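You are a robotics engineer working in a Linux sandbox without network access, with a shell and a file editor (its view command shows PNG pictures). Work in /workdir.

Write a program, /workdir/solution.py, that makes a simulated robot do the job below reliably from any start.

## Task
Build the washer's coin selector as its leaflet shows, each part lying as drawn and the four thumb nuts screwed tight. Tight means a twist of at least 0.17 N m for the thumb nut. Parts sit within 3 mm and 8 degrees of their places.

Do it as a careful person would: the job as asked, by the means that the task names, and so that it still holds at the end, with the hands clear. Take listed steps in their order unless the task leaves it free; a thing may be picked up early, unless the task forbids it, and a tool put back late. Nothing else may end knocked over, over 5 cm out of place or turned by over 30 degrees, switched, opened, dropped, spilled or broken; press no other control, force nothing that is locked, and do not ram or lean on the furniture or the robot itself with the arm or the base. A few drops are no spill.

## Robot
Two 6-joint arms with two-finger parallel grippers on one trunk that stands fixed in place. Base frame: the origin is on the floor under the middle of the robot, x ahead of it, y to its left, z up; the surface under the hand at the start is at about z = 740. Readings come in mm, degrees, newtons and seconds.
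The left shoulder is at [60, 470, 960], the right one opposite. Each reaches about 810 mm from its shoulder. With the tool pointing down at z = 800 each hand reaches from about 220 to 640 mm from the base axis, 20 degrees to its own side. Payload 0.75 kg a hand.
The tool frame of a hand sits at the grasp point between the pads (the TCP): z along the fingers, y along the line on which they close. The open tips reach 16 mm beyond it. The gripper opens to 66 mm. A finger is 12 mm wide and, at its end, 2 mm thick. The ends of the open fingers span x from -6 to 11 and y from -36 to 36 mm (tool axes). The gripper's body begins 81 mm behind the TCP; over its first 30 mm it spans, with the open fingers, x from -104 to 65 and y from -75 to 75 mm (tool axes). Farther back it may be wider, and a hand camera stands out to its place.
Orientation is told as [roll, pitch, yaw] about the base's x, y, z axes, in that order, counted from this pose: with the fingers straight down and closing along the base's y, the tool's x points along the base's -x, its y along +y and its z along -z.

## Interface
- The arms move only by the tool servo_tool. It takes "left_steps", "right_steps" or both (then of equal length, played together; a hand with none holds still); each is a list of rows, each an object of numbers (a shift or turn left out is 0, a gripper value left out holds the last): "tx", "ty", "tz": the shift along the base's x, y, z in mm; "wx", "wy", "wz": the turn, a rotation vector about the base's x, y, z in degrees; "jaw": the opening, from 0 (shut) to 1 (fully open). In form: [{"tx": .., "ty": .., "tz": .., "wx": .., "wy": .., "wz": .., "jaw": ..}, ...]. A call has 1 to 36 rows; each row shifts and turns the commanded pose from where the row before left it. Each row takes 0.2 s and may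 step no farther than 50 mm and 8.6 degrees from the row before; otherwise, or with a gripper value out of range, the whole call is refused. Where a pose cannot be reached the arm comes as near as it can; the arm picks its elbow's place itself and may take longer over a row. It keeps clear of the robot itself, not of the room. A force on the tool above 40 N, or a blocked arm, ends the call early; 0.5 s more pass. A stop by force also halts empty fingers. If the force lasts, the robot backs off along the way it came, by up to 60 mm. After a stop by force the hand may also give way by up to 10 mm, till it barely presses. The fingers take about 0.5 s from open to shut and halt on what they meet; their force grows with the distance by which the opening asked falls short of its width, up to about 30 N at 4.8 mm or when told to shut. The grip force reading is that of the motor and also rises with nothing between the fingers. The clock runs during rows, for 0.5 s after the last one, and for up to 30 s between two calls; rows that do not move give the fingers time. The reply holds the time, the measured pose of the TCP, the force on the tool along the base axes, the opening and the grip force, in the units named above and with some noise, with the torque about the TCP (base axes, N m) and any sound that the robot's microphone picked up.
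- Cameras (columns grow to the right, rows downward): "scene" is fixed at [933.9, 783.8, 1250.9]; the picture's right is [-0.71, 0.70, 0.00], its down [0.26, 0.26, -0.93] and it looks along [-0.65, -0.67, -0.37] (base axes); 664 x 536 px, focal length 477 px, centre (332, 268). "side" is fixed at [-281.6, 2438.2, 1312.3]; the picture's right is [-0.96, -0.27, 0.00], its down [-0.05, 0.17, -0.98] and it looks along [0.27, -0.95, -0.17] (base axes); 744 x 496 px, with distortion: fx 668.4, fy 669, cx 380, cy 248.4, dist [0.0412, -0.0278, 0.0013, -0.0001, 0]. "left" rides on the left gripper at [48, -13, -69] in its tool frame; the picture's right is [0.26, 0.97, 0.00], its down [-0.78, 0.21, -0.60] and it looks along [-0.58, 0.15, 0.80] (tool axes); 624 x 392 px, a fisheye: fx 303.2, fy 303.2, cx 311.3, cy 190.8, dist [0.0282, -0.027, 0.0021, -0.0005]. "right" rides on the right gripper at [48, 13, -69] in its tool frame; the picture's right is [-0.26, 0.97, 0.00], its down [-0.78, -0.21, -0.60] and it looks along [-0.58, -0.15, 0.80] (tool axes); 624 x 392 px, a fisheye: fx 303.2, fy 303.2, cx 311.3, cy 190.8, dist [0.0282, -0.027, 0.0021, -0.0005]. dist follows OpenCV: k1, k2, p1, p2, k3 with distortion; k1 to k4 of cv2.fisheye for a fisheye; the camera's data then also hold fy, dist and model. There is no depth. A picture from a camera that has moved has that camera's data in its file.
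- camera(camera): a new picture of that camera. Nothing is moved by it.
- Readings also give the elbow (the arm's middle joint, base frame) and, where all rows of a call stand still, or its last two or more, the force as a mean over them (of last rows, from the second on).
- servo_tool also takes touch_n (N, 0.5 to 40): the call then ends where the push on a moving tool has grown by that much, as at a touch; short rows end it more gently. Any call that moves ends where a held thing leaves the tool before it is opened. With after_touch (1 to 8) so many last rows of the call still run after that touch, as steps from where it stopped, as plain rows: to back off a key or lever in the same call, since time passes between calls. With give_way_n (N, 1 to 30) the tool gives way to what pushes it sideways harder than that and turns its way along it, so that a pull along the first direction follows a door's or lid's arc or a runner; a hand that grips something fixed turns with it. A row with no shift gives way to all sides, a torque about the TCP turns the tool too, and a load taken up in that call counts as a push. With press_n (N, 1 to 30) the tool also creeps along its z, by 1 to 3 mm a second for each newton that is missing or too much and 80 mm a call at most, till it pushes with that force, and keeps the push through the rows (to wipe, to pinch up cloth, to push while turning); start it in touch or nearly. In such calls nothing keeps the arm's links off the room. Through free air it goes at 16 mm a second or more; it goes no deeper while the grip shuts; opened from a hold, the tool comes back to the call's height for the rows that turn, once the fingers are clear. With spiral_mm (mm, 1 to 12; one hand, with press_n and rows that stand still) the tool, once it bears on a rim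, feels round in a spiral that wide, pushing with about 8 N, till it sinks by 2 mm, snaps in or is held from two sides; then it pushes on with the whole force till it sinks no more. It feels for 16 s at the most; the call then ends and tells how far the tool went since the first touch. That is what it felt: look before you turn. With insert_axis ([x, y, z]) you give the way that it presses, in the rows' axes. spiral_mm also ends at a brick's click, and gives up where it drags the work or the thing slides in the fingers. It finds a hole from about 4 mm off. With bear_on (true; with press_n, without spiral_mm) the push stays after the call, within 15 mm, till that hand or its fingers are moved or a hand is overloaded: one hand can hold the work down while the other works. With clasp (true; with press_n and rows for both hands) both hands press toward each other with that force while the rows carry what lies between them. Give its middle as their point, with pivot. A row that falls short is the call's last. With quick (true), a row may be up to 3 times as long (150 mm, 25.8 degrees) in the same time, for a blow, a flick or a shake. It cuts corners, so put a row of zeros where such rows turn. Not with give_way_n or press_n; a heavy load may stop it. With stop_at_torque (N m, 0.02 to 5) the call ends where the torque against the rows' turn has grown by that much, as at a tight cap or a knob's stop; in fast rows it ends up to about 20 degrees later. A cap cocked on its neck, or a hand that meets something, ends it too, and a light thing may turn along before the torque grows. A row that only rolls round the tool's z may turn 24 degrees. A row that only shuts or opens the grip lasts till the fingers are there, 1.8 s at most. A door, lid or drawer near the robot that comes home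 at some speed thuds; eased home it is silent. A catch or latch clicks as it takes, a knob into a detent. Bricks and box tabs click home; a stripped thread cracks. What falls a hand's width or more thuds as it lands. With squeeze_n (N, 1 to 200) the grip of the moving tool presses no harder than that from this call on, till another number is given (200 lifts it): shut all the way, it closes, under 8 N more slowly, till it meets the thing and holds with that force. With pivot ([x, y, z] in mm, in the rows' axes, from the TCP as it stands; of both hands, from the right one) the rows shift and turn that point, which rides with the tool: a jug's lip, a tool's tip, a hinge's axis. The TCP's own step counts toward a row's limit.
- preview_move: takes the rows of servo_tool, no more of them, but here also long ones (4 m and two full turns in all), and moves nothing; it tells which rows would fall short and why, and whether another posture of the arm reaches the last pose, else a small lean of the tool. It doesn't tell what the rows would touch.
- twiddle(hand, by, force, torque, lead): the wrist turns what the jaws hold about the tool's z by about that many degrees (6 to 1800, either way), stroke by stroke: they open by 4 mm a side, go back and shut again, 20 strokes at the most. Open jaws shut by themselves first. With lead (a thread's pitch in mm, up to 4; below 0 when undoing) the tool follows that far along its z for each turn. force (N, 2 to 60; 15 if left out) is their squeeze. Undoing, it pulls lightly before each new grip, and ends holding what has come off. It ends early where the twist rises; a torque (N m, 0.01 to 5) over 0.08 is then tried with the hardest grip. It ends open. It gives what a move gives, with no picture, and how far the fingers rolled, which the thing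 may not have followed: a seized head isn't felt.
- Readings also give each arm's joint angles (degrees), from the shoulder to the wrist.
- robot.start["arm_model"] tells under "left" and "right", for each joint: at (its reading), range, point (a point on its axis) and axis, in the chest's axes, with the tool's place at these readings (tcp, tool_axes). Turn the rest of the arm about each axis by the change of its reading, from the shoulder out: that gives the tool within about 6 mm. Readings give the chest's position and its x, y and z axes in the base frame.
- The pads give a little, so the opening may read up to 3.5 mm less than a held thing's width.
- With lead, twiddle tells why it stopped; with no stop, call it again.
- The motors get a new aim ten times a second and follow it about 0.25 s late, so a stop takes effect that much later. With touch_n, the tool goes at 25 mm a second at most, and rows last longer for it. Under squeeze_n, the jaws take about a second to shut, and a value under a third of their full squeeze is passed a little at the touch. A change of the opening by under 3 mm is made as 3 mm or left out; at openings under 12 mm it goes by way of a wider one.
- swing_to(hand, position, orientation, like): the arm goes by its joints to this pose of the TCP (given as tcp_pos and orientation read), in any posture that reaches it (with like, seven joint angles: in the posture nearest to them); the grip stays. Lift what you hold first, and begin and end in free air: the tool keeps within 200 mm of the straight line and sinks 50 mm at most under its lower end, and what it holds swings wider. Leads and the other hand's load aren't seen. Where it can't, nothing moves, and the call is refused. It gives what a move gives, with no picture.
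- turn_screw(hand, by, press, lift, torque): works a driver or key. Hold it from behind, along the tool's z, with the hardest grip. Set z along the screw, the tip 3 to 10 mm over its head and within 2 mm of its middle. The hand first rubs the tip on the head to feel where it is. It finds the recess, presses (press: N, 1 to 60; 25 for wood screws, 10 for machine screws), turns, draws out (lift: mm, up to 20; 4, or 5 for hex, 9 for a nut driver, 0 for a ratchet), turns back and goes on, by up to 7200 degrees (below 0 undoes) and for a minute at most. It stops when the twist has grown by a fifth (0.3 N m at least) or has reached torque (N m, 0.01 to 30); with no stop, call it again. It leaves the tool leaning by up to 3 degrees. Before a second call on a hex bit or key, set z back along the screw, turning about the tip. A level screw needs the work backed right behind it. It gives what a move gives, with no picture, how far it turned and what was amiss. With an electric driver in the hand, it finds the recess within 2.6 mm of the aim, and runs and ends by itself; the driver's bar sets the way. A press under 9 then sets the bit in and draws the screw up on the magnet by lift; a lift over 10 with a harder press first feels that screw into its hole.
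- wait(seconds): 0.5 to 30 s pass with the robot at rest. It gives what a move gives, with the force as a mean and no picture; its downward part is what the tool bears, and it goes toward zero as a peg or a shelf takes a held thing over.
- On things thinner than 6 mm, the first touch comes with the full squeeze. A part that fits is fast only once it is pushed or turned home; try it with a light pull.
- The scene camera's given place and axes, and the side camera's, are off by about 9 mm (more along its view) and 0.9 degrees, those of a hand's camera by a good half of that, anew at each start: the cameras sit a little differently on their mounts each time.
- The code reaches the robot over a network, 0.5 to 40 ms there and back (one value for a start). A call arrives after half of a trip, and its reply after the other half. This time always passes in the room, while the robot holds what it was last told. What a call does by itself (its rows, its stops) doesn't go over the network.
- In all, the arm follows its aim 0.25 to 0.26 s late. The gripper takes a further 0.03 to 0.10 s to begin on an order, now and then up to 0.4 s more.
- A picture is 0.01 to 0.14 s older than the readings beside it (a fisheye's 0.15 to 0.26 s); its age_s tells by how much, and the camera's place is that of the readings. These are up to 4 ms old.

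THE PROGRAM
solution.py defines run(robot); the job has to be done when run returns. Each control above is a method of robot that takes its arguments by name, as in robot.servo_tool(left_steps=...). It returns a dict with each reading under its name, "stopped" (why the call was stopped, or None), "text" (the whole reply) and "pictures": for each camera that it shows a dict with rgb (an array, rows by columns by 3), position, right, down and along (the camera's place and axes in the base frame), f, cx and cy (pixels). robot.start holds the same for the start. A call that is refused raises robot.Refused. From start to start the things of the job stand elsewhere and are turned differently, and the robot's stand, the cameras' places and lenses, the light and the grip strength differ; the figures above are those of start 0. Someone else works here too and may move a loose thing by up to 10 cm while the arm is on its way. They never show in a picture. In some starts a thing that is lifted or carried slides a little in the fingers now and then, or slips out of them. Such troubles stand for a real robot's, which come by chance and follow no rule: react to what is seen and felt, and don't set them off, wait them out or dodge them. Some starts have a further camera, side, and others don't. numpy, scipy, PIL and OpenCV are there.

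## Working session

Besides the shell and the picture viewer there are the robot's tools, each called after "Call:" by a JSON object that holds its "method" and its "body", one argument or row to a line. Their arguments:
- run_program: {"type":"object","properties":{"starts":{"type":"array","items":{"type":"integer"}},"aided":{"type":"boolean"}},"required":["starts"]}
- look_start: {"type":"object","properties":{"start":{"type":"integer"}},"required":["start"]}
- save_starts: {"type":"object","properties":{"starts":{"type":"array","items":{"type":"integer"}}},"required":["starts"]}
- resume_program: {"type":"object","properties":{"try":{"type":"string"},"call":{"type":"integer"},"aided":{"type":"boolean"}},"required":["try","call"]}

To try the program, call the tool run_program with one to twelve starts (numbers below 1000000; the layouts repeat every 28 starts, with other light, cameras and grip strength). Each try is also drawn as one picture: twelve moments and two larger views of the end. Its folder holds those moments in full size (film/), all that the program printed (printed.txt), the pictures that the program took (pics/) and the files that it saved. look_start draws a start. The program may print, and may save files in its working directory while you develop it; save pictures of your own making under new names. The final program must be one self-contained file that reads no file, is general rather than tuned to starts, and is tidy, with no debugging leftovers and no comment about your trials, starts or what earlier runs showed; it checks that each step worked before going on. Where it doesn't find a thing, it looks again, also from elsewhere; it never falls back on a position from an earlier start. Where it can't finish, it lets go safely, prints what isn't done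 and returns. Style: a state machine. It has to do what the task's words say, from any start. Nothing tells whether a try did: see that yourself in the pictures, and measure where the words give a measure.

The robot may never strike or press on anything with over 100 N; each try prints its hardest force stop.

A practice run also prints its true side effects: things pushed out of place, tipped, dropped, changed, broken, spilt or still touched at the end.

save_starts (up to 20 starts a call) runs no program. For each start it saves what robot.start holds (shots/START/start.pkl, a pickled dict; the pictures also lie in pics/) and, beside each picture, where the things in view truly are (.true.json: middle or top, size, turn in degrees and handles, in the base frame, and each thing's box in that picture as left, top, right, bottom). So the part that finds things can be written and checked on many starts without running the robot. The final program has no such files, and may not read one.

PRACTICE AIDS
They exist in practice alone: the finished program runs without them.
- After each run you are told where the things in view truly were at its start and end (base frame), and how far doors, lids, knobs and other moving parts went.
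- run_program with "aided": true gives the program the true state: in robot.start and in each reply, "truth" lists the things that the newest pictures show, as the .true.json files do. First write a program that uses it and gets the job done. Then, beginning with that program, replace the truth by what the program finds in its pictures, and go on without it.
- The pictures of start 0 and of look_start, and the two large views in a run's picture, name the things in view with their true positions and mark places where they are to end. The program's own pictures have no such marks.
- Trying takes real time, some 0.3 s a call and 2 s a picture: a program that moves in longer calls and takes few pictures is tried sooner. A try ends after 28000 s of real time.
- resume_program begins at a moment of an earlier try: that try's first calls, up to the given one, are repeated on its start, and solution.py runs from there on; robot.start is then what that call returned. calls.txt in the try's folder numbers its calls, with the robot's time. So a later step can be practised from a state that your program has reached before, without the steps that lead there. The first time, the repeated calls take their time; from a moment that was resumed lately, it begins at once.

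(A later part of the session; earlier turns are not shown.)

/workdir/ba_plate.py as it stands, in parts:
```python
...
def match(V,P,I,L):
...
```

```bash
cd /workdir && sed -n 1,300p src/i_job.py
```

```text
# ------------------------------------------------------------------------------------------------ the job

NEAR_VIEWS = [(290, 20), (430, 20), (430, 180), (290, 180), (290, 340), (430, 340), (430, 500), (290, 500)]
FAR_VIEWS = [20, 180, 340, 500]
# Views of the plate for calibration: the tool's turn, its least lean, its distance, and the aim's offset.
PLATE_VIEWS = [(0, 0, 130, 0, 0), (80, 0, 110, 0, 0), (-80, 0, 110, 0, 0), (0, 30, 100, 0, 0), (0, -10, 80, -20, 60)]
# Tries at getting a part in: by how much it is shifted from where it seems to belong, or None for feeling round.
PECKS = [0, 0, None, 1, -1, None, 2, -2]
PITCH, TIGHT_TWIST, AMPLE_TWIST = 1.0, 0.175, 0.25


class PlateLost(Exception):
    """The plate is not where it was."""


class Screwing:
    """The work on one nut. It was last seen `offset` from its stud's known place, and `running` holds the twists that
    were read while it turned freely."""

    def __init__(self, stroke):
        self.stroke, self.offset, self.running = stroke, np.zeros(3), []
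        self.early_stops = self.firm_passes = 0


class Job:
    """The state machine. Each state is a method that returns the next state, or None at the end."""

    def __init__(self, robot):
        self.arms = [Arm(robot, side) for side in ("left", "right")]
        self.world = World(Calibration(self.arms))
        self.leads, self.last_place, self.doubts, self.is_inspected = [], None, [], False
        self.arm = self.thing = self.seat = self.move = self.stance = self.goal = self.target = self.screwing = None
        self.counts = Counter()

    def run(self, state):
        while state:
            note("==", state.__name__, getattr(getattr(self.thing, "kind", None), "name", ""), getattr(self.arm, "side", ""))  #D
            checkpoint(self, state)  #D
            try:
                state = state()
            except Slipped:
                state = self.slipped
            except Hindered as error:
                note("hindered", error)  #D
                state = self.hindered
            except PlateLost:
                state = self.find_plate

    def too_often(self, what, limit):
        self.counts[what] += 1
        return self.counts[what] > limit

    # ---- moving and looking

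    def park(self, arm):
        self.steer(arm, pose(TOOL_DOWN, (300, 430 * arm.sign, 940)))

    def steer(self, arm, T, opening=None):
        """Travels to T, by way of stops nearer to the shoulder if the straight route would graze a wall."""
        def drawn_in(T, mm):
            return shifted(T, mm * unit((arm.shoulder - T[:3, 3]) * [1, 1, 0]))

        def gap(stops):
            points = np.r_[GRIPPER_CORNERS, arm.load.corners] if arm.load else GRIPPER_CORNERS
            return min(self.world.wall_gap(carry(arm.pose_at(joints), points)) for joints in arm.route(stops))

        ways = [[T]] + [[drawn_in(arm.tool, mm), drawn_in(T, mm), T] for mm in (50, 100)]
        arm.travel(*(ways[0] if self.world.mat is None else max(ways, key=lambda stops: min(round(gap(stops)), 15))), opening=opening)

    def go(self, arm, T, opening=None):
        for other in self.arms:
            if other is not arm and other.tool[1, 3] * other.sign < 380:
                self.park(other)
        self.arm = arm
        self.steer(arm, T, opening)

    def look(self):
        return self.arm.look(self.world.blockers())

    def come_down(self, T):
        return self.arm.come_down(T, self.world.blockers())

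    def view(self, arm, target, distance, turn=0.0, least_lean=-15):
        self.go(arm, viewpoint(arm, np.asarray(target, float), distance, turn, least_lean), None if arm.load else FULL_OPENING)
        return self.look()

    def nearest_arm(self, place):
        return min(self.arms, key=lambda arm: np.linalg.norm(arm.shoulder - place))

    def sight_plate(self, picture):
        """Finds the plate in a near picture and learns from it. Returns its pose as this posture of the arm has it."""
        world = self.world
        prior = stiffness([0.3, 0.3, 0.6], [1.5, 1.5, 0.7])
        fit = fit_pose(PLATE, [picture], picture.best_shift(PLATE, world.plate, 6)[1], prior, expected=world.plate)
        if fit.score < 0.45:
            moved = search_plate(picture, world.plate, 6, 10)
            fit = moved if moved.score > fit.score + 0.04 else fit
        step = step_between(world.plate, fit.T)
        note("  sight", fit.score, fit.count, step)  #D
        keep("plate", picture, [("plate", fit.T)])  #D
        if fit.score < 0.38:
            raise PlateLost
        if np.linalg.norm(step[3:5]) > 3 or abs(step[2]) > 1.5:
            world.calibration.loosen()
        world.calibration.add(picture, fit)
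        return picture.arm.pose_at(picture.joints) @ inverse(picture.tool) @ fit.T

    def on_plate(self, picture):
        """The picture, told in the frame of the plate that it shows."""
        back = inverse(self.sight_plate(picture))
        picture.locate()
        return picture.placed(back @ picture.camera, [(shape, back @ T, margin) for shape, T, margin in picture.blockers])

    def side_view(self, seat, pictures):
        """One more picture of a seat, from a direction as unlike those of the others as the arm allows."""
        arm, target = self.arm, (self.world.plate @ seat)[:3, 3]
        known = [self.world.plate[:3, :3] @ (picture.eye - seat[:3, 3]) for picture in pictures]
        tools = [viewpoint(arm, target, 80, turn, lean) for turn in (-70, 0, 70) for lean in (0, 20)]
        self.go(arm, max(tools, key=lambda tool: min(angle((tool @ arm.mount)[:3, 3] - target, way) for way in known)))
        return self.on_plate(self.look())

    def sight_load(self, picture):
        """Finds how the part lies in the fingers, also if it has slid. Returns whether it was seen."""
        load, tool = picture.arm.load, picture.tool
        kind = load.thing.kind

        def fitted(T, looseness):
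            prior = stiffness([1.0, 2.0 * looseness, 1.0], [1.2 * looseness, 0.4, looseness], tool[:3, :3])
            return fit_pose(kind.shape, [picture], tool @ T, prior, (5, 3, 2))

        fit = fitted(load.anchor, 1.0)
        if fit.score < 0.5:
            starts = [shifted(turned(load.anchor, [0, tip, skew], PAD), [x, 0, z]) for tip in range(-30, 31, 10)
                      for skew in ([0] if kind.is_round else [0, -8, 8]) for x in range(-6, 7, 3) for z in range(-4, 9, 4)]
            starts.sort(key=lambda T: -picture.best_shift(kind.shape, tool @ T, 4)[0])
            slid = max((fitted(T, 2.0) for T in starts[:8]), key=lambda fit: fit.score)
            note("! slid?", fit.score, slid.score, step_between(load.anchor, inverse(tool) @ slid.T))  #D
            if slid.score > max(fit.score + 0.12, 0.55):
                fit, load.anchor = slid, inverse(tool) @ slid.T
        note("  load", fit.score, fit.weakest, step_between(load.anchor, inverse(tool) @ fit.T), (inverse(tool) @ fit.T)[:3, 3])  #D
        keep("load", picture, [(kind, fit.T)])  #D
        if fit.score > 0.4:
            load.T = inverse(tool) @ fit.T
        picture.blockers.append((kind.shape, tool @ load.T, 1.0))
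        return fit.score > 0.4

    def aim(self, picture):
        """From a picture of the load and the plate: the tool's pose at which the load would be in its seat."""
        self.sight_load(picture)
        return self.sight_plate(picture) @ self.goal @ inverse(self.arm.load.T)

    def let_go(self, opening):
        """Opens the fingers and draws them back."""
        arm = self.arm
        arm.load = None
        arm.set_opening(opening)
        arm.follow(arm.line(shifted(arm.tool, HOVER * way_up(arm.tool)), 6.0), FULL_OPENING, at_end=True)

    # ---- states: taking stock

    def survey(self):
        """Looks over the bench, calibrates both arms on the plate, and finds the parts."""
        world, pictures = self.world, []
        if self.too_often("survey", 3):
            return self.finish
        shift = 25 * (self.counts["survey"] - 1)
        for arm in self.arms:
            taken = [self.view(arm, (x + shift, (y + shift) * arm.sign, MAT), 170) for x, y in NEAR_VIEWS]
            if not find_mount(arm, taken):
                return self.survey
            pictures += taken
        guess = max((guess_plate(picture.locate()) for picture in pictures if abs(picture.eye[1]) < 330), key=lambda found: found[0])[1]
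        far = []
        for arm in sorted(self.arms, key=lambda arm: -arm.sign * guess[1, 3]):
            for turn, lean, distance, x, y in PLATE_VIEWS:
                picture = self.view(arm, guess[:3, 3] + [x, y * arm.sign, 0], distance, turn, lean)
                is_first = not world.calibration.counts[arm.side]
                fit = search_plate(picture, guess_plate(picture)[1] if is_first else guess, 8 if is_first else 4, 12)
                note("  plate", fit.score, fit.count, step_between(guess, fit.T))  #D
                if fit.score > 0.45:
                    world.calibration.add(picture, fit)
                    guess = world.plate
            if world.calibration.counts[arm.side] < 3:
                return self.survey
            far += [self.view(arm, (guess[0, 3] + 110, y * arm.sign, MAT), 170, 0, 10) for y in FAR_VIEWS]
        pictures = [picture.locate() for picture in pictures + far]
        world.mat = find_mat(pictures)
        if world.mat is None:
            return self.survey
        world.leaflet = find_leaflet(world.mat, [picture for picture in pictures[-len(far):] if abs(picture.eye[1]) < 300])
        for picture in pictures:
            picture.blockers += world.blockers()
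        self.leads = take_stock(world, pictures)
        return self.choose

    def search(self):
        """Looks for a missing part: round where it was last, closely at doubtful finds, then all over the bench."""
        world = self.world
        self.leads = [lead for lead in self.leads if world.missing(lead.kind) and not world.explains(lead.T[:3, 3])]
        if self.last_place is not None:
            place, self.last_place = self.last_place, None
            pictures = [self.view(self.nearest_arm(place), place, 150, turn) for turn in (0, 60, -60)]
            self.leads += take_stock(world, pictures, with_plate=world.plate_depth(place) > -20)
        elif self.leads:
            place = max(self.leads, key=lambda lead: lead.score).T[:3, 3]
            take_stock(world, [self.view(self.nearest_arm(place), place, 85, turn) for turn in (-30, 30)], near=place)
            self.leads = [lead for lead in self.leads if np.linalg.norm(lead.T[:3, 3] - place) > 25]
        elif not any(map(world.missing, KINDS)):
            return self.choose
        elif self.too_often("sweep", 4):
            return self.finish
        else:
            turn = 35 * (-1) ** self.counts["sweep"]
            spots = level_grid(world.mat, np.arange(-480, 481, 160), (-130, 10, 150)).reshape(-1, 3)
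            pictures = [self.view(self.nearest_arm(spot), spot, 170, turn) for spot in spots]
            self.leads = take_stock(world, pictures, with_plate=self.counts["sweep"] > 1)
        return self.choose

    def find_plate(self):
        """Finds the plate again after it has moved."""
        world = self.world
        if self.too_often("plate lost", 8):
            return self.finish
        for turn in (0, 50, -50):
            picture = self.view(self.arm, world.plate[:3, 3], 140, turn).locate()
            rough = max((search_plate(picture, guess, 8, 12) for guess in (world.plate, guess_plate(picture)[1])),
                        key=lambda fit: fit.score)
            fit = fit_pose(PLATE, [picture.locate(world.fitted_blockers(rough.T))], rough.T, stiffness(3, 10))
            note("  plate", fit.score, fit.count, step_between(world.plate, fit.T))  #D
            if fit.score > 0.42:
                world.calibration.loosen()
                world.calibration.add(picture, fit)
                return self.carry if self.arm.load else self.choose
        return self.find_plate

    # ---- states: moving a part

    def choose(self):
        """Takes up the leaflet's next open step, and plans a part's next move."""
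        world = self.world
        if self.doubts:
            self.thing = self.doubts[-1]
            place = world.pose_of(self.thing)[:3, 3]
            arm = self.nearest_arm(place)
            self.go(arm, viewpoint(arm, place, 70))
            return self.check
        for self.thing in world.slack_nuts():
            return self.start_nut
        if self.last_place is not None or any(world.missing(lead.kind) for lead in self.leads):
            return self.search
        kinds = next((step for step in LEAFLET_STEPS if any(map(world.open_seats, step))), [])
        if kinds in ([], [COVER]) and not self.is_inspected:
            return self.inspect
        for thing in [thing for thing in world.things if thing.seat is None and thing.kind not in kinds]:
            if not self.too_often(("vetted", thing), 3):
                if gets_hemmed_in(world, self.arms, thing) and self.plan_aside(thing):
                    return self.approach
                self.counts["vetted", thing] += 3
        for kind in kinds:
            if world.missing(kind):
                return self.search
            for self.thing, self.seat in pairings(world, self.arms, kind):
                self.move = plan_move(world, self.arms, self.thing, self.seat, 5.0 * (1 + self.counts["relay", id(self.seat)]))
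                if self.move:
                    note("  plan", kind.name, self.move.arm.side, "cost", self.move.cost, "seat" if self.move.to_seat else "relay", "leans", lean_of(self.move.pick.tool), lean_of(self.move.place.tool), "width", self.move.hold.grip.width, self.thing.T[:3, 3])  #D
                    return self.finish if self.too_often(("move", id(self.seat)), 14) else self.approach
        return self.make_way if kinds else self.finish

    def plan_aside(self, thing):
        """Plans to lay a part elsewhere before its turn. Returns whether there is a way."""
        self.thing, self.seat = thing, self.world.open_seats(thing.kind)[0]
        self.move = plan_relay(self.world, self.arms, thing)
        note("! aside", thing.kind.name, thing.T[:3, 3], self.move and self.move.cost)  #D
        return self.move is not None

    def make_way(self):
        """There is no way to take the part: looks at it anew, and if that does not help, takes a neighbour away."""
        world, thing = self.world, self.thing
        note("! no plan", thing.kind.name, thing.T[:3, 3], angle(thing.T[:3, 2], EZ))  #D
        if self.too_often(("no way", thing.kind), 5):
            return self.finish
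        if self.counts["no way", thing.kind] % 2 == 0:
            neighbours = [other for other in world.things if other is not thing and other.seat is None]
            for other in sorted(neighbours, key=lambda other: np.linalg.norm(other.T[:3, 3] - thing.T[:3, 3])):
                if overlap(world, thing, other, 40) and self.plan_aside(other):
                    return self.approach
        self.leads.append(thing)
        world.things.remove(thing)
        return self.search

    def approach(self):
        """Hovers over the part and makes sure that it lies as planned."""
        thing, pick = self.thing, self.move.pick
        self.go(self.move.arm, shifted(pick.tool, HOVER * way_up(pick.tool)), min(pick.opening + 16, FULL_OPENING))
        picture = self.look()
        seen = find_again(self.world, thing, picture)
        note("  seen", seen.score, step_between(thing.T, nearest_twin(thing.kind, seen.T, thing.T)))  #D
        keep("seen", picture, [(thing.kind, seen.T)])  #D
```

```bash
cd /workdir && sed -n 300,600p src/i_job.py
```

```text
        keep("seen", picture, [(thing.kind, seen.T)])  #D
        if seen.score < 0.4:
            return self.lose()
        change = self.correct(seen.T)
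        return self.grasp if np.linalg.norm(change[:3]) < 10 and np.linalg.norm(change[3:]) < 16 else self.choose

    def correct(self, T):
        """Takes T as the part's pose, and lets the planned pick follow. Returns the change."""
        old, new = self.thing.T, nearest_twin(self.thing.kind, T, self.thing.T)
        self.thing.T, self.move.pick.tool = new, new @ inverse(old) @ self.move.pick.tool
        return step_between(old, new)

    def lose(self):
        self.world.things.remove(self.thing)
        self.last_place = np.r_[self.thing.T[:2, 3], MAT]
        return self.choose

    def grasp(self):
        """Lines the fingers up over the part, goes down round it, shuts them, lifts it and checks that it is held."""
        arm, thing, pick, grip = self.arm, self.thing, self.move.pick, self.move.hold.grip
        kind, up = thing.kind, way_up(pick.tool)
        tips = carry(pick.tool, fingers(round(pick.opening)).corners)[:, 2].min()
        above = (carry(thing.T, kind.shape.corners)[:, 2].max() + 3 - tips) / up[2]
        arm.follow(arm.line(shifted(pick.tool, (above + 8) * up), 8.0), pick.opening)
        for height in (above, 0, 0, 0):
            picture = self.come_down(shifted(pick.tool, height * up))
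            start = picture.best_shift(kind.shape, thing.T, 8)[1]
            fit = fit_pose(kind.shape, [picture], start, stiffness([1.5, 1.5, 4], [2, 2, 1.2]), (4, 3, 2), thing.T)
            note("  near", fit.score, fit.weakest, step_between(thing.T, fit.T))  #D
            keep("near", picture, [(kind, fit.T)])  #D
            is_blocked = arm.tool[2, 3] > pick.tool[2, 3] + height + 5 and not height
            if fit.score < 0.3 or is_blocked:
                return self.give_up_hold
            self.correct(fit.T)
            if not height and arm.miss(pick.tool) < 2.0:
                break
        before = arm.tool
        arm.shut()
        note("  grip", arm.opening, "of", grip.width, arm.reply[arm.side + "_finger_force"], step_between(before, arm.tool))  #D
        if not -4 < arm.opening - grip.width < 2.5:
            return self.give_up_hold
        arm.load = Load(thing, grip, pinched(kind, grip, inverse(before) @ thing.T))
        arm.rise(30)
        self.sight_load(self.look())
        arm.load.anchor = arm.load.T
        return self.carry

    def give_up_hold(self):
        note("! give up hold")  #D
        self.thing.failed_holds.append(self.move.hold)
        self.arm.trim = None
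        self.let_go(self.move.pick.opening)
        return self.choose

    def carry(self):
        """Plans where the part goes, as it now lies in the fingers."""
        world, arm, thing = self.world, self.arm, self.thing
        held = arm.load.T
        self.stance = self.move.to_seat and seat_site(world, arm, thing, [Hold(arm.load.grip, inverse(held))], self.seat).best(0, 60)
        if not self.stance:
            return self.set_down
        self.goal = inverse(world.plate) @ self.stance.tool @ held
        self.go(arm, shifted(self.stance.tool, (thing.kind.catch + 14) * EZ))
        self.target = self.aim(self.look())
        return self.carry if self.has_pivoted(held) and not self.too_often("peck", len(PECKS)) else self.insert

    def set_down(self):
        """Lays the part on the mat, or else back where it was."""
        world, arm, thing = self.world, self.arm, self.thing
        hold = Hold(arm.load.grip, inverse(arm.load.T))
        self.counts["relay", id(self.seat)] += 1
        self.counts["peck"] = 0
        poses, costs = resting_places(world, self.arms, thing, self.seat)
        self.stance = (poses and floor_site(world, arm, thing, [hold], poses, costs).best(0, NO_WAY)
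                       or Stance(thing.T @ hold.tool, self.move.pick.opening, 0.0))
        T = self.stance.tool
        self.go(arm, shifted(T, 12 * EZ))
        self.come_down(shifted(T, 3 * EZ))
        arm.lower(shifted(T, -EZ), 1.5)
        part = arm.tool @ arm.load.T
        thing.T = settled(thing.kind, part, float(world.floor(part[:3, 3])))
        self.let_go(self.stance.opening)
        return self.choose

    def insert(self):
        """Lines the part up just over its pins, studs or pocket, and tries whether it goes in."""
        arm, kind = self.arm, self.thing.kind
        if self.too_often("peck", len(PECKS)):
            self.thing.failed_holds.append(self.move.hold)
            return self.set_down
        shift, held = PECKS[self.counts["peck"] - 1], arm.load.T
        offset = (shift or 0) * unit(np.cross(arm.tool[:3, 1], EZ)) + kind.catch * EZ
        for tolerance in (0.5, 0.5, 0.6, 0.7, 0.9):
            self.target = self.aim(self.come_down(shifted(self.target, offset + 2.5 * EZ)))
            if self.has_pivoted(held):
                return self.carry
            if arm.miss(shifted(self.target, offset + 2.5 * EZ)) < tolerance:
                break
        entered = shifted(self.target, offset - 4.5 * EZ)
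        feels = shift is None and kind.catch <= PIN_TOP
        for attempt in (lambda: arm.dip(entered), arm.feel_for_hole if feels else lambda: arm.lower(entered, 2.5)):
            attempt()
            way_home = (self.aim(self.look()) @ arm.load.T - arm.tool @ arm.load.T)[:3, 3]
            note("  peck" if self.counts["peck"] == 1 else "! peck", shift, -way_home, "catch", kind.catch)  #D
            if self.has_pivoted(held):
                return self.carry
            if -way_home[2] < kind.catch - 2.2:
                self.target = pose(entered[:3, :3], arm.tool[:3, 3] + way_home)
                return self.put_home
        arm.rise(8)
        return self.insert

    def has_pivoted(self, held):
        return np.linalg.norm(step_between(held, self.arm.load.T)[:3]) > 6

    def put_home(self):
        """Slides the part down into its seat and lets go."""
        self.arm.lower(shifted(self.target, self.thing.kind.short_of_seat * EZ), 3.0)
        note("  home", step_between(self.target, self.arm.tool))  #D
        self.thing.seat, self.is_inspected, self.counts["peck"] = self.seat, False, 0
        self.doubts.append(self.thing)
        self.let_go(self.stance.opening)
        return self.check

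    def check(self):
        """Looks from several sides whether a part sits in its seat. If not, it counts as loose again."""
        world, thing = self.world, self.thing
        pictures = [self.on_plate(self.look())]
        for _ in range(3):
            pictures.append(self.side_view(thing.seat, pictures))
            found = find_at_seat(world, thing, pictures)
            note("  CHECK", thing.kind.name, len(pictures), found.score, step_between(thing.seat, found.T))  #D
            [keep("check", picture, [(thing.kind, found.T)]) for picture in pictures[-2 + (len(pictures) > 2):]]  #D
            if is_home(thing, found):
                break
        self.doubts.remove(thing)
        thing.is_tight &= is_home(thing, found)
        if is_home(thing, found):
            height = found.T[2, 3] - thing.seat[2, 3]
            thing.height = height if abs(height - thing.height) > 1.5 else thing.height
            return self.choose
        note("! not home")  #D
        thing.seat, thing.T, thing.height = None, world.plate @ found.T, thing.kind.short_of_seat
        return self.choose if found.score > 0.42 else self.lose()

    def inspect(self):
        """Before the cover goes on, and at the end: looks whether what was fitted still sits."""
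        world, pictures = self.world, []
        for arm in self.arms:
            target = world.plate[:3, 3] + 45 * arm.sign * EY
            pictures += [self.on_plate(self.view(arm, target, 105, turn, lean)) for turn, lean in ((-50, 0), (50, 15))]
        for thing in world.uncovered():
            if thing.seat is not None:
                found = find_at_seat(world, thing, pictures)
                note("  INSPECT", thing.kind.name, found.score, step_between(thing.seat, found.T))  #D
                self.doubts += [] if is_home(thing, found) else [thing]
        self.is_inspected = True
        return self.choose

    # ---- states: screwing a nut down

    def start_nut(self):
        """Plans the strokes that turn the nut."""
        self.screwing = Screwing(plan_stroke(self.world, self.arms, self.thing))
        if not self.screwing.stroke or self.too_often(("start nut", id(self.thing.seat)), 6):
            return self.finish
        note("! stroke", self.screwing.stroke.arm.side, self.screwing.stroke.span, lean_of(self.screwing.stroke.tool))  #D
        return self.turn_nut

    def grip_nut(self):
        """Shuts the fingers on the nut's rim. Returns the nut's middle, or None if it is not there."""
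        world, nut, screwing, arm = self.world, self.thing, self.screwing, self.screwing.stroke.arm
        rise = np.clip(nut.height, 0, NUT.short_of_seat) * EZ
        middle, T = shifted(world.pose_of(nut), rise), shifted(world.plate @ screwing.stroke.tool, rise + 0.5 * EZ)
        self.go(arm, shifted(T, screwing.offset + 14 * EZ), Stroke.OPENING)
        for _ in range(4):
            picture = arm.come_down(shifted(T, screwing.offset), world.blockers(without=nut))
            expected = shifted(middle, screwing.offset)
            start = along_ray(picture, picture.best_shift(NUT.shape, expected, 6)[1], middle[2, 3])
            fit = fit_pose(NUT.shape, [picture], start, stiffness(0.5, [2, 2, 0.4]), (4, 3, 2), expected)
            note("  nut", fit.score, fit.T[:3, 3] - middle[:3, 3], "height", nut.height)  #D
            keep("nut", picture, [(NUT, fit.T)])  #D
            screwing.offset = (fit.T - middle)[:3, 3] * [1, 1, 0]
            if fit.score < 0.25 or np.linalg.norm(screwing.offset) > 5:
                return None
            if arm.miss(shifted(T, screwing.offset)) < 1.3:
                break
        arm.shut()
        note("  nutgrip", arm.opening, arm.reply[arm.side + "_finger_force"], step_between(shifted(T, screwing.offset), arm.tool))  #D
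        return middle[:3, 3] + screwing.offset if 21 < arm.opening < 27 else None

    def release_nut(self):
        if self.arm.opening < 20:
            self.arm.relax()
            self.arm.rise(20)
        self.arm.set_opening(Stroke.OPENING)

    def doubt_nut(self):
        note("! doubt nut", self.thing.height)  #D
        self.doubts.append(self.thing)
        self.release_nut()
        return self.choose

    def turn_nut(self):
        """Turns the nut down by one stroke. It is seated when it gets stiff near the end of its thread."""
        nut, screwing, middle = self.thing, self.screwing, self.grip_nut()
        arm = self.arm
        if middle is None or screwing.early_stops > 3:
            return self.doubt_nut
        nut.height -= PITCH * max(8, arm.screw(arm.tool, middle, np.arange(8, screwing.stroke.span + 1, 8), 0.12)) / 360
        is_stiff = bool(arm.reply["stopped"])
        note("  turned", nut.height, "twist", arm.twist, "open", arm.opening, arm.reply[arm.side + "_force"])  #D
        screwing.running += [] if is_stiff or nut.height < 0.5 else [arm.twist]
        screwing.early_stops += is_stiff
        self.release_nut()
        return self.nip_up if nut.height < (2.5 if is_stiff else -0.4) else self.turn_nut

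    def nip_up(self):
        """Turns the nut on in small steps and reads the twist, until that is ample or the fingers have slipped."""
        nut, screwing, middle = self.thing, self.screwing, self.grip_nut()
        arm = self.arm
        if middle is None:
            return self.doubt_nut
        start, friction, twists = arm.tool, np.median(screwing.running + [0.07]), []
        for turn in np.arange(2.5, 46, 2.5):
            arm.screw(start, middle, [turn], 1.0)
            twists.append(arm.twist - friction)
            if sum(twist > AMPLE_TWIST for twist in twists) > 1 or arm.opening < 20:
                break
        note("! nip", nut.height, "friction", friction, "max", max(twists))  #D
        note("  twists", np.array(twists), arm.opening)  #D
        self.release_nut()
        screwing.firm_passes += sum(twist > TIGHT_TWIST for twist in twists) > 1
        if screwing.firm_passes > 1:
            nut.is_tight, nut.height, self.is_inspected = True, 0.0, False
            arm.rise(30)
            return self.choose
        if self.too_often(("nip up", id(nut.seat)), 12):
            return self.finish
        if max(twists) > 0.1:
            return self.nip_up
        nut.height = max(nut.height, 0.5)
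        return self.turn_nut

    # ---- states: troubles and the end

    def slipped(self):
        """The part has fallen: it is looked for below the fingers."""
        arm = self.arm
        note("! slipped")  #D
        self.thing.T, arm.load, self.counts["peck"] = arm.tool @ arm.load.T, None, 0
        arm.rise(30)
        return self.lose()

    def hindered(self):
        """Backs away from what stopped the arm."""
        if self.too_often("hindered", 10):
            return self.finish
        arm = self.arm
        arm.relax()
        if not arm.load and arm.opening < Stroke.OPENING - 2:
            arm.set_opening(arm.opening + 6)
        arm.rise(25)
        return self.carry if arm.load else self.choose if self.world.mat is not None else self.survey

    def finish(self):
        """Lays down what is held, takes the hands away and tells what is not done."""
        world = self.world
        if not self.too_often("finish", 2):
            if self.arm.load:
                self.set_down()
            for arm in sorted(self.arms, key=lambda arm: arm is not self.arm):
                self.park(arm)
        undone = [f"{kind.name} not fitted" for kind in KINDS for _ in world.open_seats(kind)]
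        undone += ["nut not tight" for _ in world.slack_nuts()]
        print("Not done: " + ", ".join(undone) if undone else "The coin selector is built.")


def run(robot):
    job = Job(robot)
    job.run(job.survey)
```

```bash
cd /workdir && cat > t28.py <<'EOF'
import re,sys,numpy as np,collections,glob
D=collections.defaultdict(list)
for f in sys.argv[1:]:
    for l in open(f'runs/{f}/notes.txt'):
        m=re.match(r'\[\d+\] (E|D) (\w+) (\d+) (\d+) \[(.*)\]',l)
        if m and int(m[4])>=2: D[m[1],int(m[3]),m[2]].append([float(x) for x in m[5].split()])
rad=np.array([np.cos(np.radians(-35)),np.sin(np.radians(-35))]);tan=np.array([-rad[1],rad[0]])
for k in sorted(D):
    a=np.array(D[k]); r=a[:,3:5]@rad; t=a[:,3:5]@tan
    print(k,len(a),'tilt rms %.2f'%np.sqrt((a[:,:2]**2).sum(1).mean()),'rad %.2f+-%.2f tan %.2f+-%.2f z %.2f+-%.2f'%(r.mean(),r.std(),t.mean(),t.std(),a[:,5].mean(),a[:,5].std()))
EOF
python3 t28.py 031_start0 031_start5; grep posture runs/031_start*/notes.txt; grep -c . runs/031_start0/calls.txt; grep -i stop runs/031_start*/calls.txt | head
```

```text
('D', 480, 'new') 14 tilt rms 0.22 rad -0.61+-0.58 tan 0.27+-0.44 z -0.44+-0.77
('D', 480, 'old') 14 tilt rms 0.36 rad -0.55+-0.92 tan 0.45+-0.60 z -0.17+-1.06
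('D', 600, 'new') 14 tilt rms 0.28 rad -0.39+-0.73 tan 0.19+-0.18 z 0.65+-1.29
('D', 600, 'old') 14 tilt rms 0.20 rad -0.35+-0.46 tan 0.28+-0.34 z 0.86+-0.84
('D', 655, 'new') 14 tilt rms 0.62 rad -0.98+-1.37 tan 0.24+-0.43 z -1.87+-2.77
('D', 655, 'old') 14 tilt rms 0.55 rad -0.52+-1.35 tan 0.34+-0.47 z -0.01+-2.59
('D', 690, 'new') 14 tilt rms 0.39 rad -0.74+-0.61 tan 0.30+-0.72 z -0.98+-1.75
('D', 690, 'old') 14 tilt rms 0.51 rad -0.68+-1.11 tan 0.54+-0.44 z -1.01+-1.90
('E', 480, 'new') 16 tilt rms 0.78 rad 0.01+-0.33 tan 0.02+-0.49 z 0.05+-0.41
('E', 480, 'old') 16 tilt rms 0.18 rad 0.07+-0.52 tan 0.06+-0.71 z 0.07+-0.74
('E', 600, 'new') 16 tilt rms 0.80 rad -0.07+-0.45 tan 0.08+-0.62 z -0.11+-0.79
('E', 600, 'old') 16 tilt rms 0.17 rad -0.01+-0.33 tan 0.01+-0.44 z -0.08+-0.69
('E', 655, 'new') 16 tilt rms 0.42 rad -0.03+-0.65 tan 0.05+-0.52 z -0.06+-1.48
('E', 655, 'old') 16 tilt rms 0.28 rad -0.08+-0.66 tan 0.05+-0.97 z -0.28+-1.56
('E', 690, 'new') 16 tilt rms 1.06 rad -0.01+-0.38 tan -0.09+-0.62 z -0.04+-0.76
('E', 690, 'old') 16 tilt rms 0.26 rad -0.03+-0.65 tan -0.12+-0.64 z 0.06+-1.42
runs/031_start0/notes.txt:[0] posture 655 20 [-35.   -17.9   27.76  -0.    60.14   0.  ]
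runs/031_start0/notes.txt:[101] posture 690 35 [ -35.    -17.93   36.5     0.     36.42 -162.  ]
runs/031_start0/notes.txt:[199] posture 600 15 [-35.   -28.14  49.94  -0.    53.2  -54.  ]
runs/031_start0/notes.txt:[297] posture 480 0 [-35.   -41.13  74.84   0.    56.29  -0.  ]
runs/031_start5/notes.txt:[0] posture 655 20 [-35.   -17.9   27.76  -0.    60.14   0.  ]
runs/031_start5/notes.txt:[101] posture 690 35 [ -35.    -17.93   36.5     0.     36.42 -162.  ]
runs/031_start5/notes.txt:[199] posture 600 15 [-35.   -28.14  49.94  -0.    53.2  -54.  ]
runs/031_start5/notes.txt:[297] posture 480 0 [-35.   -41.13  74.84   0.    56.29  -0.  ]
395
```

```bash
cd /workdir && cat dev.py t14.py t17.py vk.py ed.py harness.py; du -sh runs/* | awk '{printf "%s:%s ", $2, $1}'
```

```text
"""exec the sources into this namespace + drawing helpers"""
import glob as _g, pickle, json, time, sys, glob
from scipy.optimize import least_squares
for _f in sorted(_g.glob('/workdir/src/*.py')): exec(compile(open(_f).read(),_f,'exec'))
np.set_printoptions(precision=2,suppress=True,linewidth=200)
def save(f,im): cv2.imwrite(f,np.ascontiguousarray(im[...,::-1]))
def loadpic(f):
    p=json.load(open(f.replace('.png','.json'))); p['rgb']=cv2.imread(f)[...,::-1].copy(); return p
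def camT(p): return pose(Rotation.from_matrix(np.array([p['right'],p['down'],p['along']]).T).as_matrix(),p['position'])
def overlay(pic,items,z=2,crop=None,size=None,text=None,r=1.0):
    if crop is not None:
        (u,v),half=crop;z=size/(2*half);o=np.array([u-half,v-half])
        im=cv2.warpAffine(pic.rgb,np.array([[z,0,-o[0]*z],[0,z,-o[1]*z]]),(size,size),flags=cv2.INTER_CUBIC)
    else:
        o=np.array([-.5+.5/z]*2);im=cv2.resize(pic.rgb,None,fx=z,fy=z,interpolation=cv2.INTER_CUBIC)
    for shape,T in items:
        _,px,_,sil=pic.trace(shape,T)
        for p,s in zip(px,sil): cv2.circle(im,tuple(int(a) for a in (p-o)*z*16),int(16*r),(255,0,255) if s else (0,255,255),-1,cv2.LINE_AA,4)
    im=np.ascontiguousarray(im[::-1,::-1])
    if text:
        for i,l in enumerate(text.split('\n')): cv2.putText(im,l,(3,13+14*i),0,.45,(0,0,0),3);cv2.putText(im,l,(3,13+14*i),0,.45,(255,255,255),1)
    return im
def sheet(ims,cols,f='/workdir/pics/m1.png'):
    ims=list(ims);ims+=[ims[0]*0]*(-len(ims)%cols);save(f,np.vstack([np.hstack(ims[i:i+cols]) for i in range(0,len(ims),cols)]))
def note(*a): print(*[f"{x:.2f}" if isinstance(x,(float,np.floating)) else x for x in a])
def keep(*a,**k): pass
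class Run:
    def __init__(s,d):
        s.log=pickle.load(open(d+'/log.pkl','rb'));s.calls={e[1]:e for e in s.log if e[0]!='keep'};s.keeps=[e for e in s.log if e[0]=='keep']
    def data(s,n):
        p=dict(s.calls[n][3]['pic']);p['rgb']=cv2.imdecode(p['rgb'],1);return p
    def picture(s,k):
        p=Picture(s.data(k[3]),k[4],[(fingers(round(k[6])),k[5],1.)]);p.tool=k[5];p.opening=k[6];p.data=s.data(k[3]);return p
    def items(s,k): return [(PLATE if n=='plate' else [q for q in KINDS if q.name==n][0].shape,T) for n,T in k[7]]
class Still:
    def __init__(s,n): s.start=pickle.load(open(f'/workdir/shots/{n}/start.pkl','rb'))
def checkpoint(*a): pass
def load_state(d,n=None,start=0):
    import io
    S=pickle.load(open(f'/workdir/runs/{d}/states.pkl','rb'));n=max(k for k in S if n is None or k<=n)
    back=dict([((k.name,"kind"),k) for k in KINDS]+[((k.name,"seat",i),T) for k in KINDS for i,T in enumerate(k.seats)])
    class U(pickle.Unpickler):
        def persistent_load(self,p): return None if p[0]=="robot" else globals()[p[1]] if p[0]=="class" else p[1] if p[0]=="reply" else back[p]
    return U(io.BytesIO(S[n])).load()
"""finder test on the surveys of whole runs: t14.py run_dirs"""
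from tr import *
import dev
from multiprocessing import Pool
def pics_of(r,job,calls):
    out=[]
    for n in calls:
        e=r.calls[n]
        if e[0]=='camera':
            arm=job.arms[e[2]['camera']=='right'];out.append(HandPicture(arm,r.data(n),backward(arm.shoulder,camera_pose(e[3]['pic'])@inverse(arm.given_mount)),66.,[(MAT_SLAB,job.world.mat,0.)]))
    return out
def survey_of(d):
    r=Run('runs/'+d);S=pickle.load(open(f'runs/{d}/states.pkl','rb'));n=sorted(S)[1];job,_=load_state(d,n);p=pics_of(r,job,range(1,n+1));job.world.things=[]
    return job.world,p[:16]+p[21:25]+p[30:34]
def one(d):
    dev.note=lambda *a:0
    if d.startswith('017'):
        from sv import Survey
        s=Survey(int(d[9:]));w,pics=s.world,s.pics;w.mat=find_mat(pics);w.leaflet=find_leaflet(w.mat,[pics[i] for i in(-8,-7,-4,-3)])
        for p in pics: p.blockers.append((MAT_SLAB,w.mat,0))
    else: w,pics=survey_of(d)
    t0=time.time();odd=take_stock(w,pics);line=[];T=truth(int(d.split('start')[1]))
    for th in w.things:
        ts=[t for t in T if NAMES[t['name']] is th.kind];t=min(ts,key=lambda t:np.linalg.norm(th.T[:3,3]-t['centre']));e=th.T[:3,3]-t['centre'];tilt=angle(th.T[:3,2],EZ)
        if th.kind is NUT and np.linalg.norm(e)>30 and th.score>.6: continue
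        bad=np.linalg.norm(e[:2])>14 or abs(min(tilt,180-tilt)-t['tilt'])>8
        if bad or th.score<.6: line.append(f"{'!!' if bad else ''}{th.kind.name} {th.score:.2f} d{e.round()} T{tilt:.0f}/{t['tilt']:.0f}")
    return f'{d}: {len(w.things)} odd {len(odd)} {time.time()-t0:.0f}s MISSING {[k.name for k in KINDS if w.missing(k)]} '+' | '.join(line)
if __name__=='__main__':
    with Pool(2) as P: print('\n'.join(P.map(one,[os.path.basename(d) for a in sys.argv[1:] for d in sorted(glob.glob('runs/'+a+'*'))],1)))
"""refit kept check/near/load pictures: t17.py runprefixes"""
from dev import *
import dev
from collections import defaultdict
K={k.name:k for k in KINDS}; out=defaultdict(list)
for d in [d for a in sys.argv[1:] for d in sorted(glob.glob('runs/'+a+'*'))]:
    r=Run(d); plate=None
    for k in r.keeps:
        if k[1]=='plate': plate=k[7][0][1]
        if k[1] in('check','nut'):
            kind=K[k[7][0][0]]; T0=k[7][0][1]; seat=min(kind.seats,key=lambda s:np.linalg.norm((plate@s-T0)[:3,3]))
            T=shifted(plate@seat,kind.short_of_seat*EZ); p=r.picture(k); p.blockers+= [(POCKETS,plate,0.)] if 'POCKETS' in globals() and kind.catch==POCKET_TOP else []
            if k[1]=='nut': continue
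            f=fit_pose(kind.shape,[p],T,stiffness(2,2)); s=step_between(T,f.T)
            out[kind.name].append(f"{likeness(kind,p,f):.2f}/{np.hypot(*s[3:5]):.1f}/{s[5]:+.1f}")
for n,v in out.items(): print(n,' '.join(v[:12]))
"""vk.py run:from-to:tag ... crops of kept pictures"""
from dev import *
ims=[];R={}
for a in sys.argv[1:]:
    d,rng,tag=a.split(':');lo,_,hi=rng.partition('-');r=R.setdefault(d,None) or Run('runs/'+d);R[d]=r
    for k in r.keeps:
        if int(lo)<=k[2]<=int(hi or lo) and k[1] in tag.split(','):
            p=r.picture(k);it=r.items(k);S,T=it[0];c=T[:3,3];ims.append(overlay(p,it,crop=(p.project(c),(min(S.reach,100)+8)*303/np.linalg.norm(c-p.eye)),size=300,text=f'{k[2]} {k[1]}',r=.8))
sheet(ims,min(5,len(ims)));print(len(ims))
import os;os.chdir('/workdir')
def sub(f,a,b,n=1):
    f=f if '.' in f else [('src/'+x) for x in sorted(os.listdir('src')) if x.startswith(f)][0]
    s=open(f).read(); assert a in s,(f,a); open(f,'w').write(s.replace(a,b,n))
def between(f,a,b,new):
    """replace from the start of a up to (not including) b"""
    f=f if '.' in f else [('src/'+x) for x in sorted(os.listdir('src')) if x.startswith(f)][0]
    s=open(f).read(); i=s.index(a); j=s.index(b,i+len(a)) if b else len(s); open(f,'w').write(s[:i]+new+s[j:])


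# ================================================================ development harness
import pickle, time, traceback
np.set_printoptions(precision=2, suppress=True, linewidth=220)
_log = []; _notes = []; _t0 = time.time(); _calls = [0]
def note(*a):
    line = f"[{_calls[0]}] " + " ".join(f"{x:.2f}" if isinstance(x, (float, np.floating)) else str(x) for x in a)
    if not _notes: _notes.append(open("notes.txt", "w"))
    _notes[0].write(line + "\n"); _notes[0].flush()
def keep(tag, picture, items=()):
    _log.append(("keep", tag, _calls[0], picture.data.get("call"), picture.camera, picture.blockers[0][1], getattr(picture, "opening", 66.0), [(getattr(k, "name", k), T) for k, T in items]))
class Spy:
    def __init__(self, robot): self._r = robot; self.start = robot.start; self.Refused = robot.Refused; self.truth = {}
    def __getattr__(self, name):
        f = getattr(self._r, name)
        def call(**k):
            if _calls[0] >= globals().get("LIMIT", 1500): raise SystemExit("call limit")
            r = f(**k); _calls[0] += 1
            q = {a: b for a, b in r.items() if a != "pictures"}
            for cam, p in (r.get("pictures") or {}).items():
                p["call"] = _calls[0]
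                q["pic"] = {**p, "rgb": cv2.imencode(".jpg", p["rgb"], [cv2.IMWRITE_JPEG_QUALITY, 97, cv2.IMWRITE_JPEG_SAMPLING_FACTOR, cv2.IMWRITE_JPEG_SAMPLING_FACTOR_444])[1]}
            _log.append((name, _calls[0], k, q))
            extra = [l for l in r["text"].split("\n") if not l.startswith(("left_", "right_", "time_s", "chest", "head pan")) and "joints allow" not in l and "stops so far" not in l]
            if name != "camera" and (extra or r["stopped"]): note("   >>", name, " | ".join(extra)[:400])
            return r
        return call
_states = {}
_shared = {id(o): n for n, o in [((k.name, "kind"), k) for k in KINDS] + [((k.name, "seat", i), T) for k in KINDS for i, T in enumerate(k.seats)]}
_shared_back = dict([((k.name, "kind"), k) for k in KINDS] + [((k.name, "seat", i), T) for k in KINDS for i, T in enumerate(k.seats)])
_CL = ("Job", "Arm", "World", "Calibration", "Thing", "Load", "Move", "Hold", "Stance", "Grip", "Screwing", "Stroke")
import io
class _P(pickle.Pickler):
    def persistent_id(self, o):
        if isinstance(o, Spy): return ("robot",)
        if isinstance(o, type) and o.__name__ in _CL: return ("class", o.__name__)
        if isinstance(o, dict) and "pictures" in o: return ("reply", {a: b for a, b in o.items() if a != "pictures"})
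        return _shared.get(id(o))
def checkpoint(job, state):
    f = io.BytesIO(); _P(f).dump((job, state.__name__)); _states[_calls[0]] = f.getvalue()
def restore(blob, robot):
    class U(pickle.Unpickler):
        def persistent_load(self, p): return robot if p[0] == "robot" else globals()[p[1]] if p[0] == "class" else p[1] if p[0] == "reply" else _shared_back[p]
    return U(io.BytesIO(blob)).load()
_run = run
if "RESUME" in globals():
    def _run(robot):
        job, name = restore(pickle.load(open(f"/workdir/runs/{RESUME[0]}/states.pkl", "rb"))[RESUME[1]], robot); _calls[0] = RESUME[1]
        resumed(job, robot) if "resumed" in globals() else job.run(getattr(job, name))
def run(robot):
    try: _run(Spy(robot))
    except SystemExit as e: note("stop", e)
    except BaseException:
        note(traceback.format_exc()); print(traceback.format_exc()[-700:])
    finally:
        pickle.dump(_log, open("log.pkl", "wb")); pickle.dump(_states, open("states.pkl", "wb")); import resource; print("MB", resource.getrusage(0).ru_maxrss // 1024, end=" "); print(f"calls {_calls[0]} real {time.time() - _t0:.0f} cpu {time.process_time():.0f}")
runs/002_start1:1.8M runs/004_start0:8.9M runs/005_start4:22M runs/006_start4:11M runs/007_start4:6.4M runs/008_start22:6.1M runs/008_start4:12M runs/008_start6:36M runs/009_start4:6.3M runs/010_start25:69M runs/011_start25:45M runs/012_start23:38M runs/012_start25:44M runs/013_start25:6.4M runs/014_start23:18M runs/015_start25:6.9M runs/016_start25:7.0M runs/017_start0:23M runs/017_start1:22M runs/017_start14:22M runs/017_start18:24M runs/017_start2:22M runs/017_start22:22M runs/017_start4:21M runs/017_start9:22M runs/018_start13:253M runs/018_start16:165M runs/019_start13:81M runs/019_start16:87M runs/019_start27:41M runs/020_start13:120M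 runs/020_start16:100M runs/020_start19:141M runs/020_start27:86M runs/020_start5:123M runs/021_start27:9.5M runs/022_start27:12M runs/023_start27:9.4M runs/024_start27:6.6M runs/025_start27:21M runs/026_start27:22M runs/027_start27:15M runs/028_start10:83M runs/028_start16:179M runs/028_start19:170M runs/028_start27:177M runs/028_start5:170M runs/028_start6:170M runs/029_start27:20M runs/030_start1:212M runs/030_start12:82M runs/030_start14:76M runs/030_start17:183M runs/030_start2:61M runs/030_start21:183M runs/030_start24:84M runs/030_start4:167M runs/031_start0:63M runs/031_start5:61M 
```

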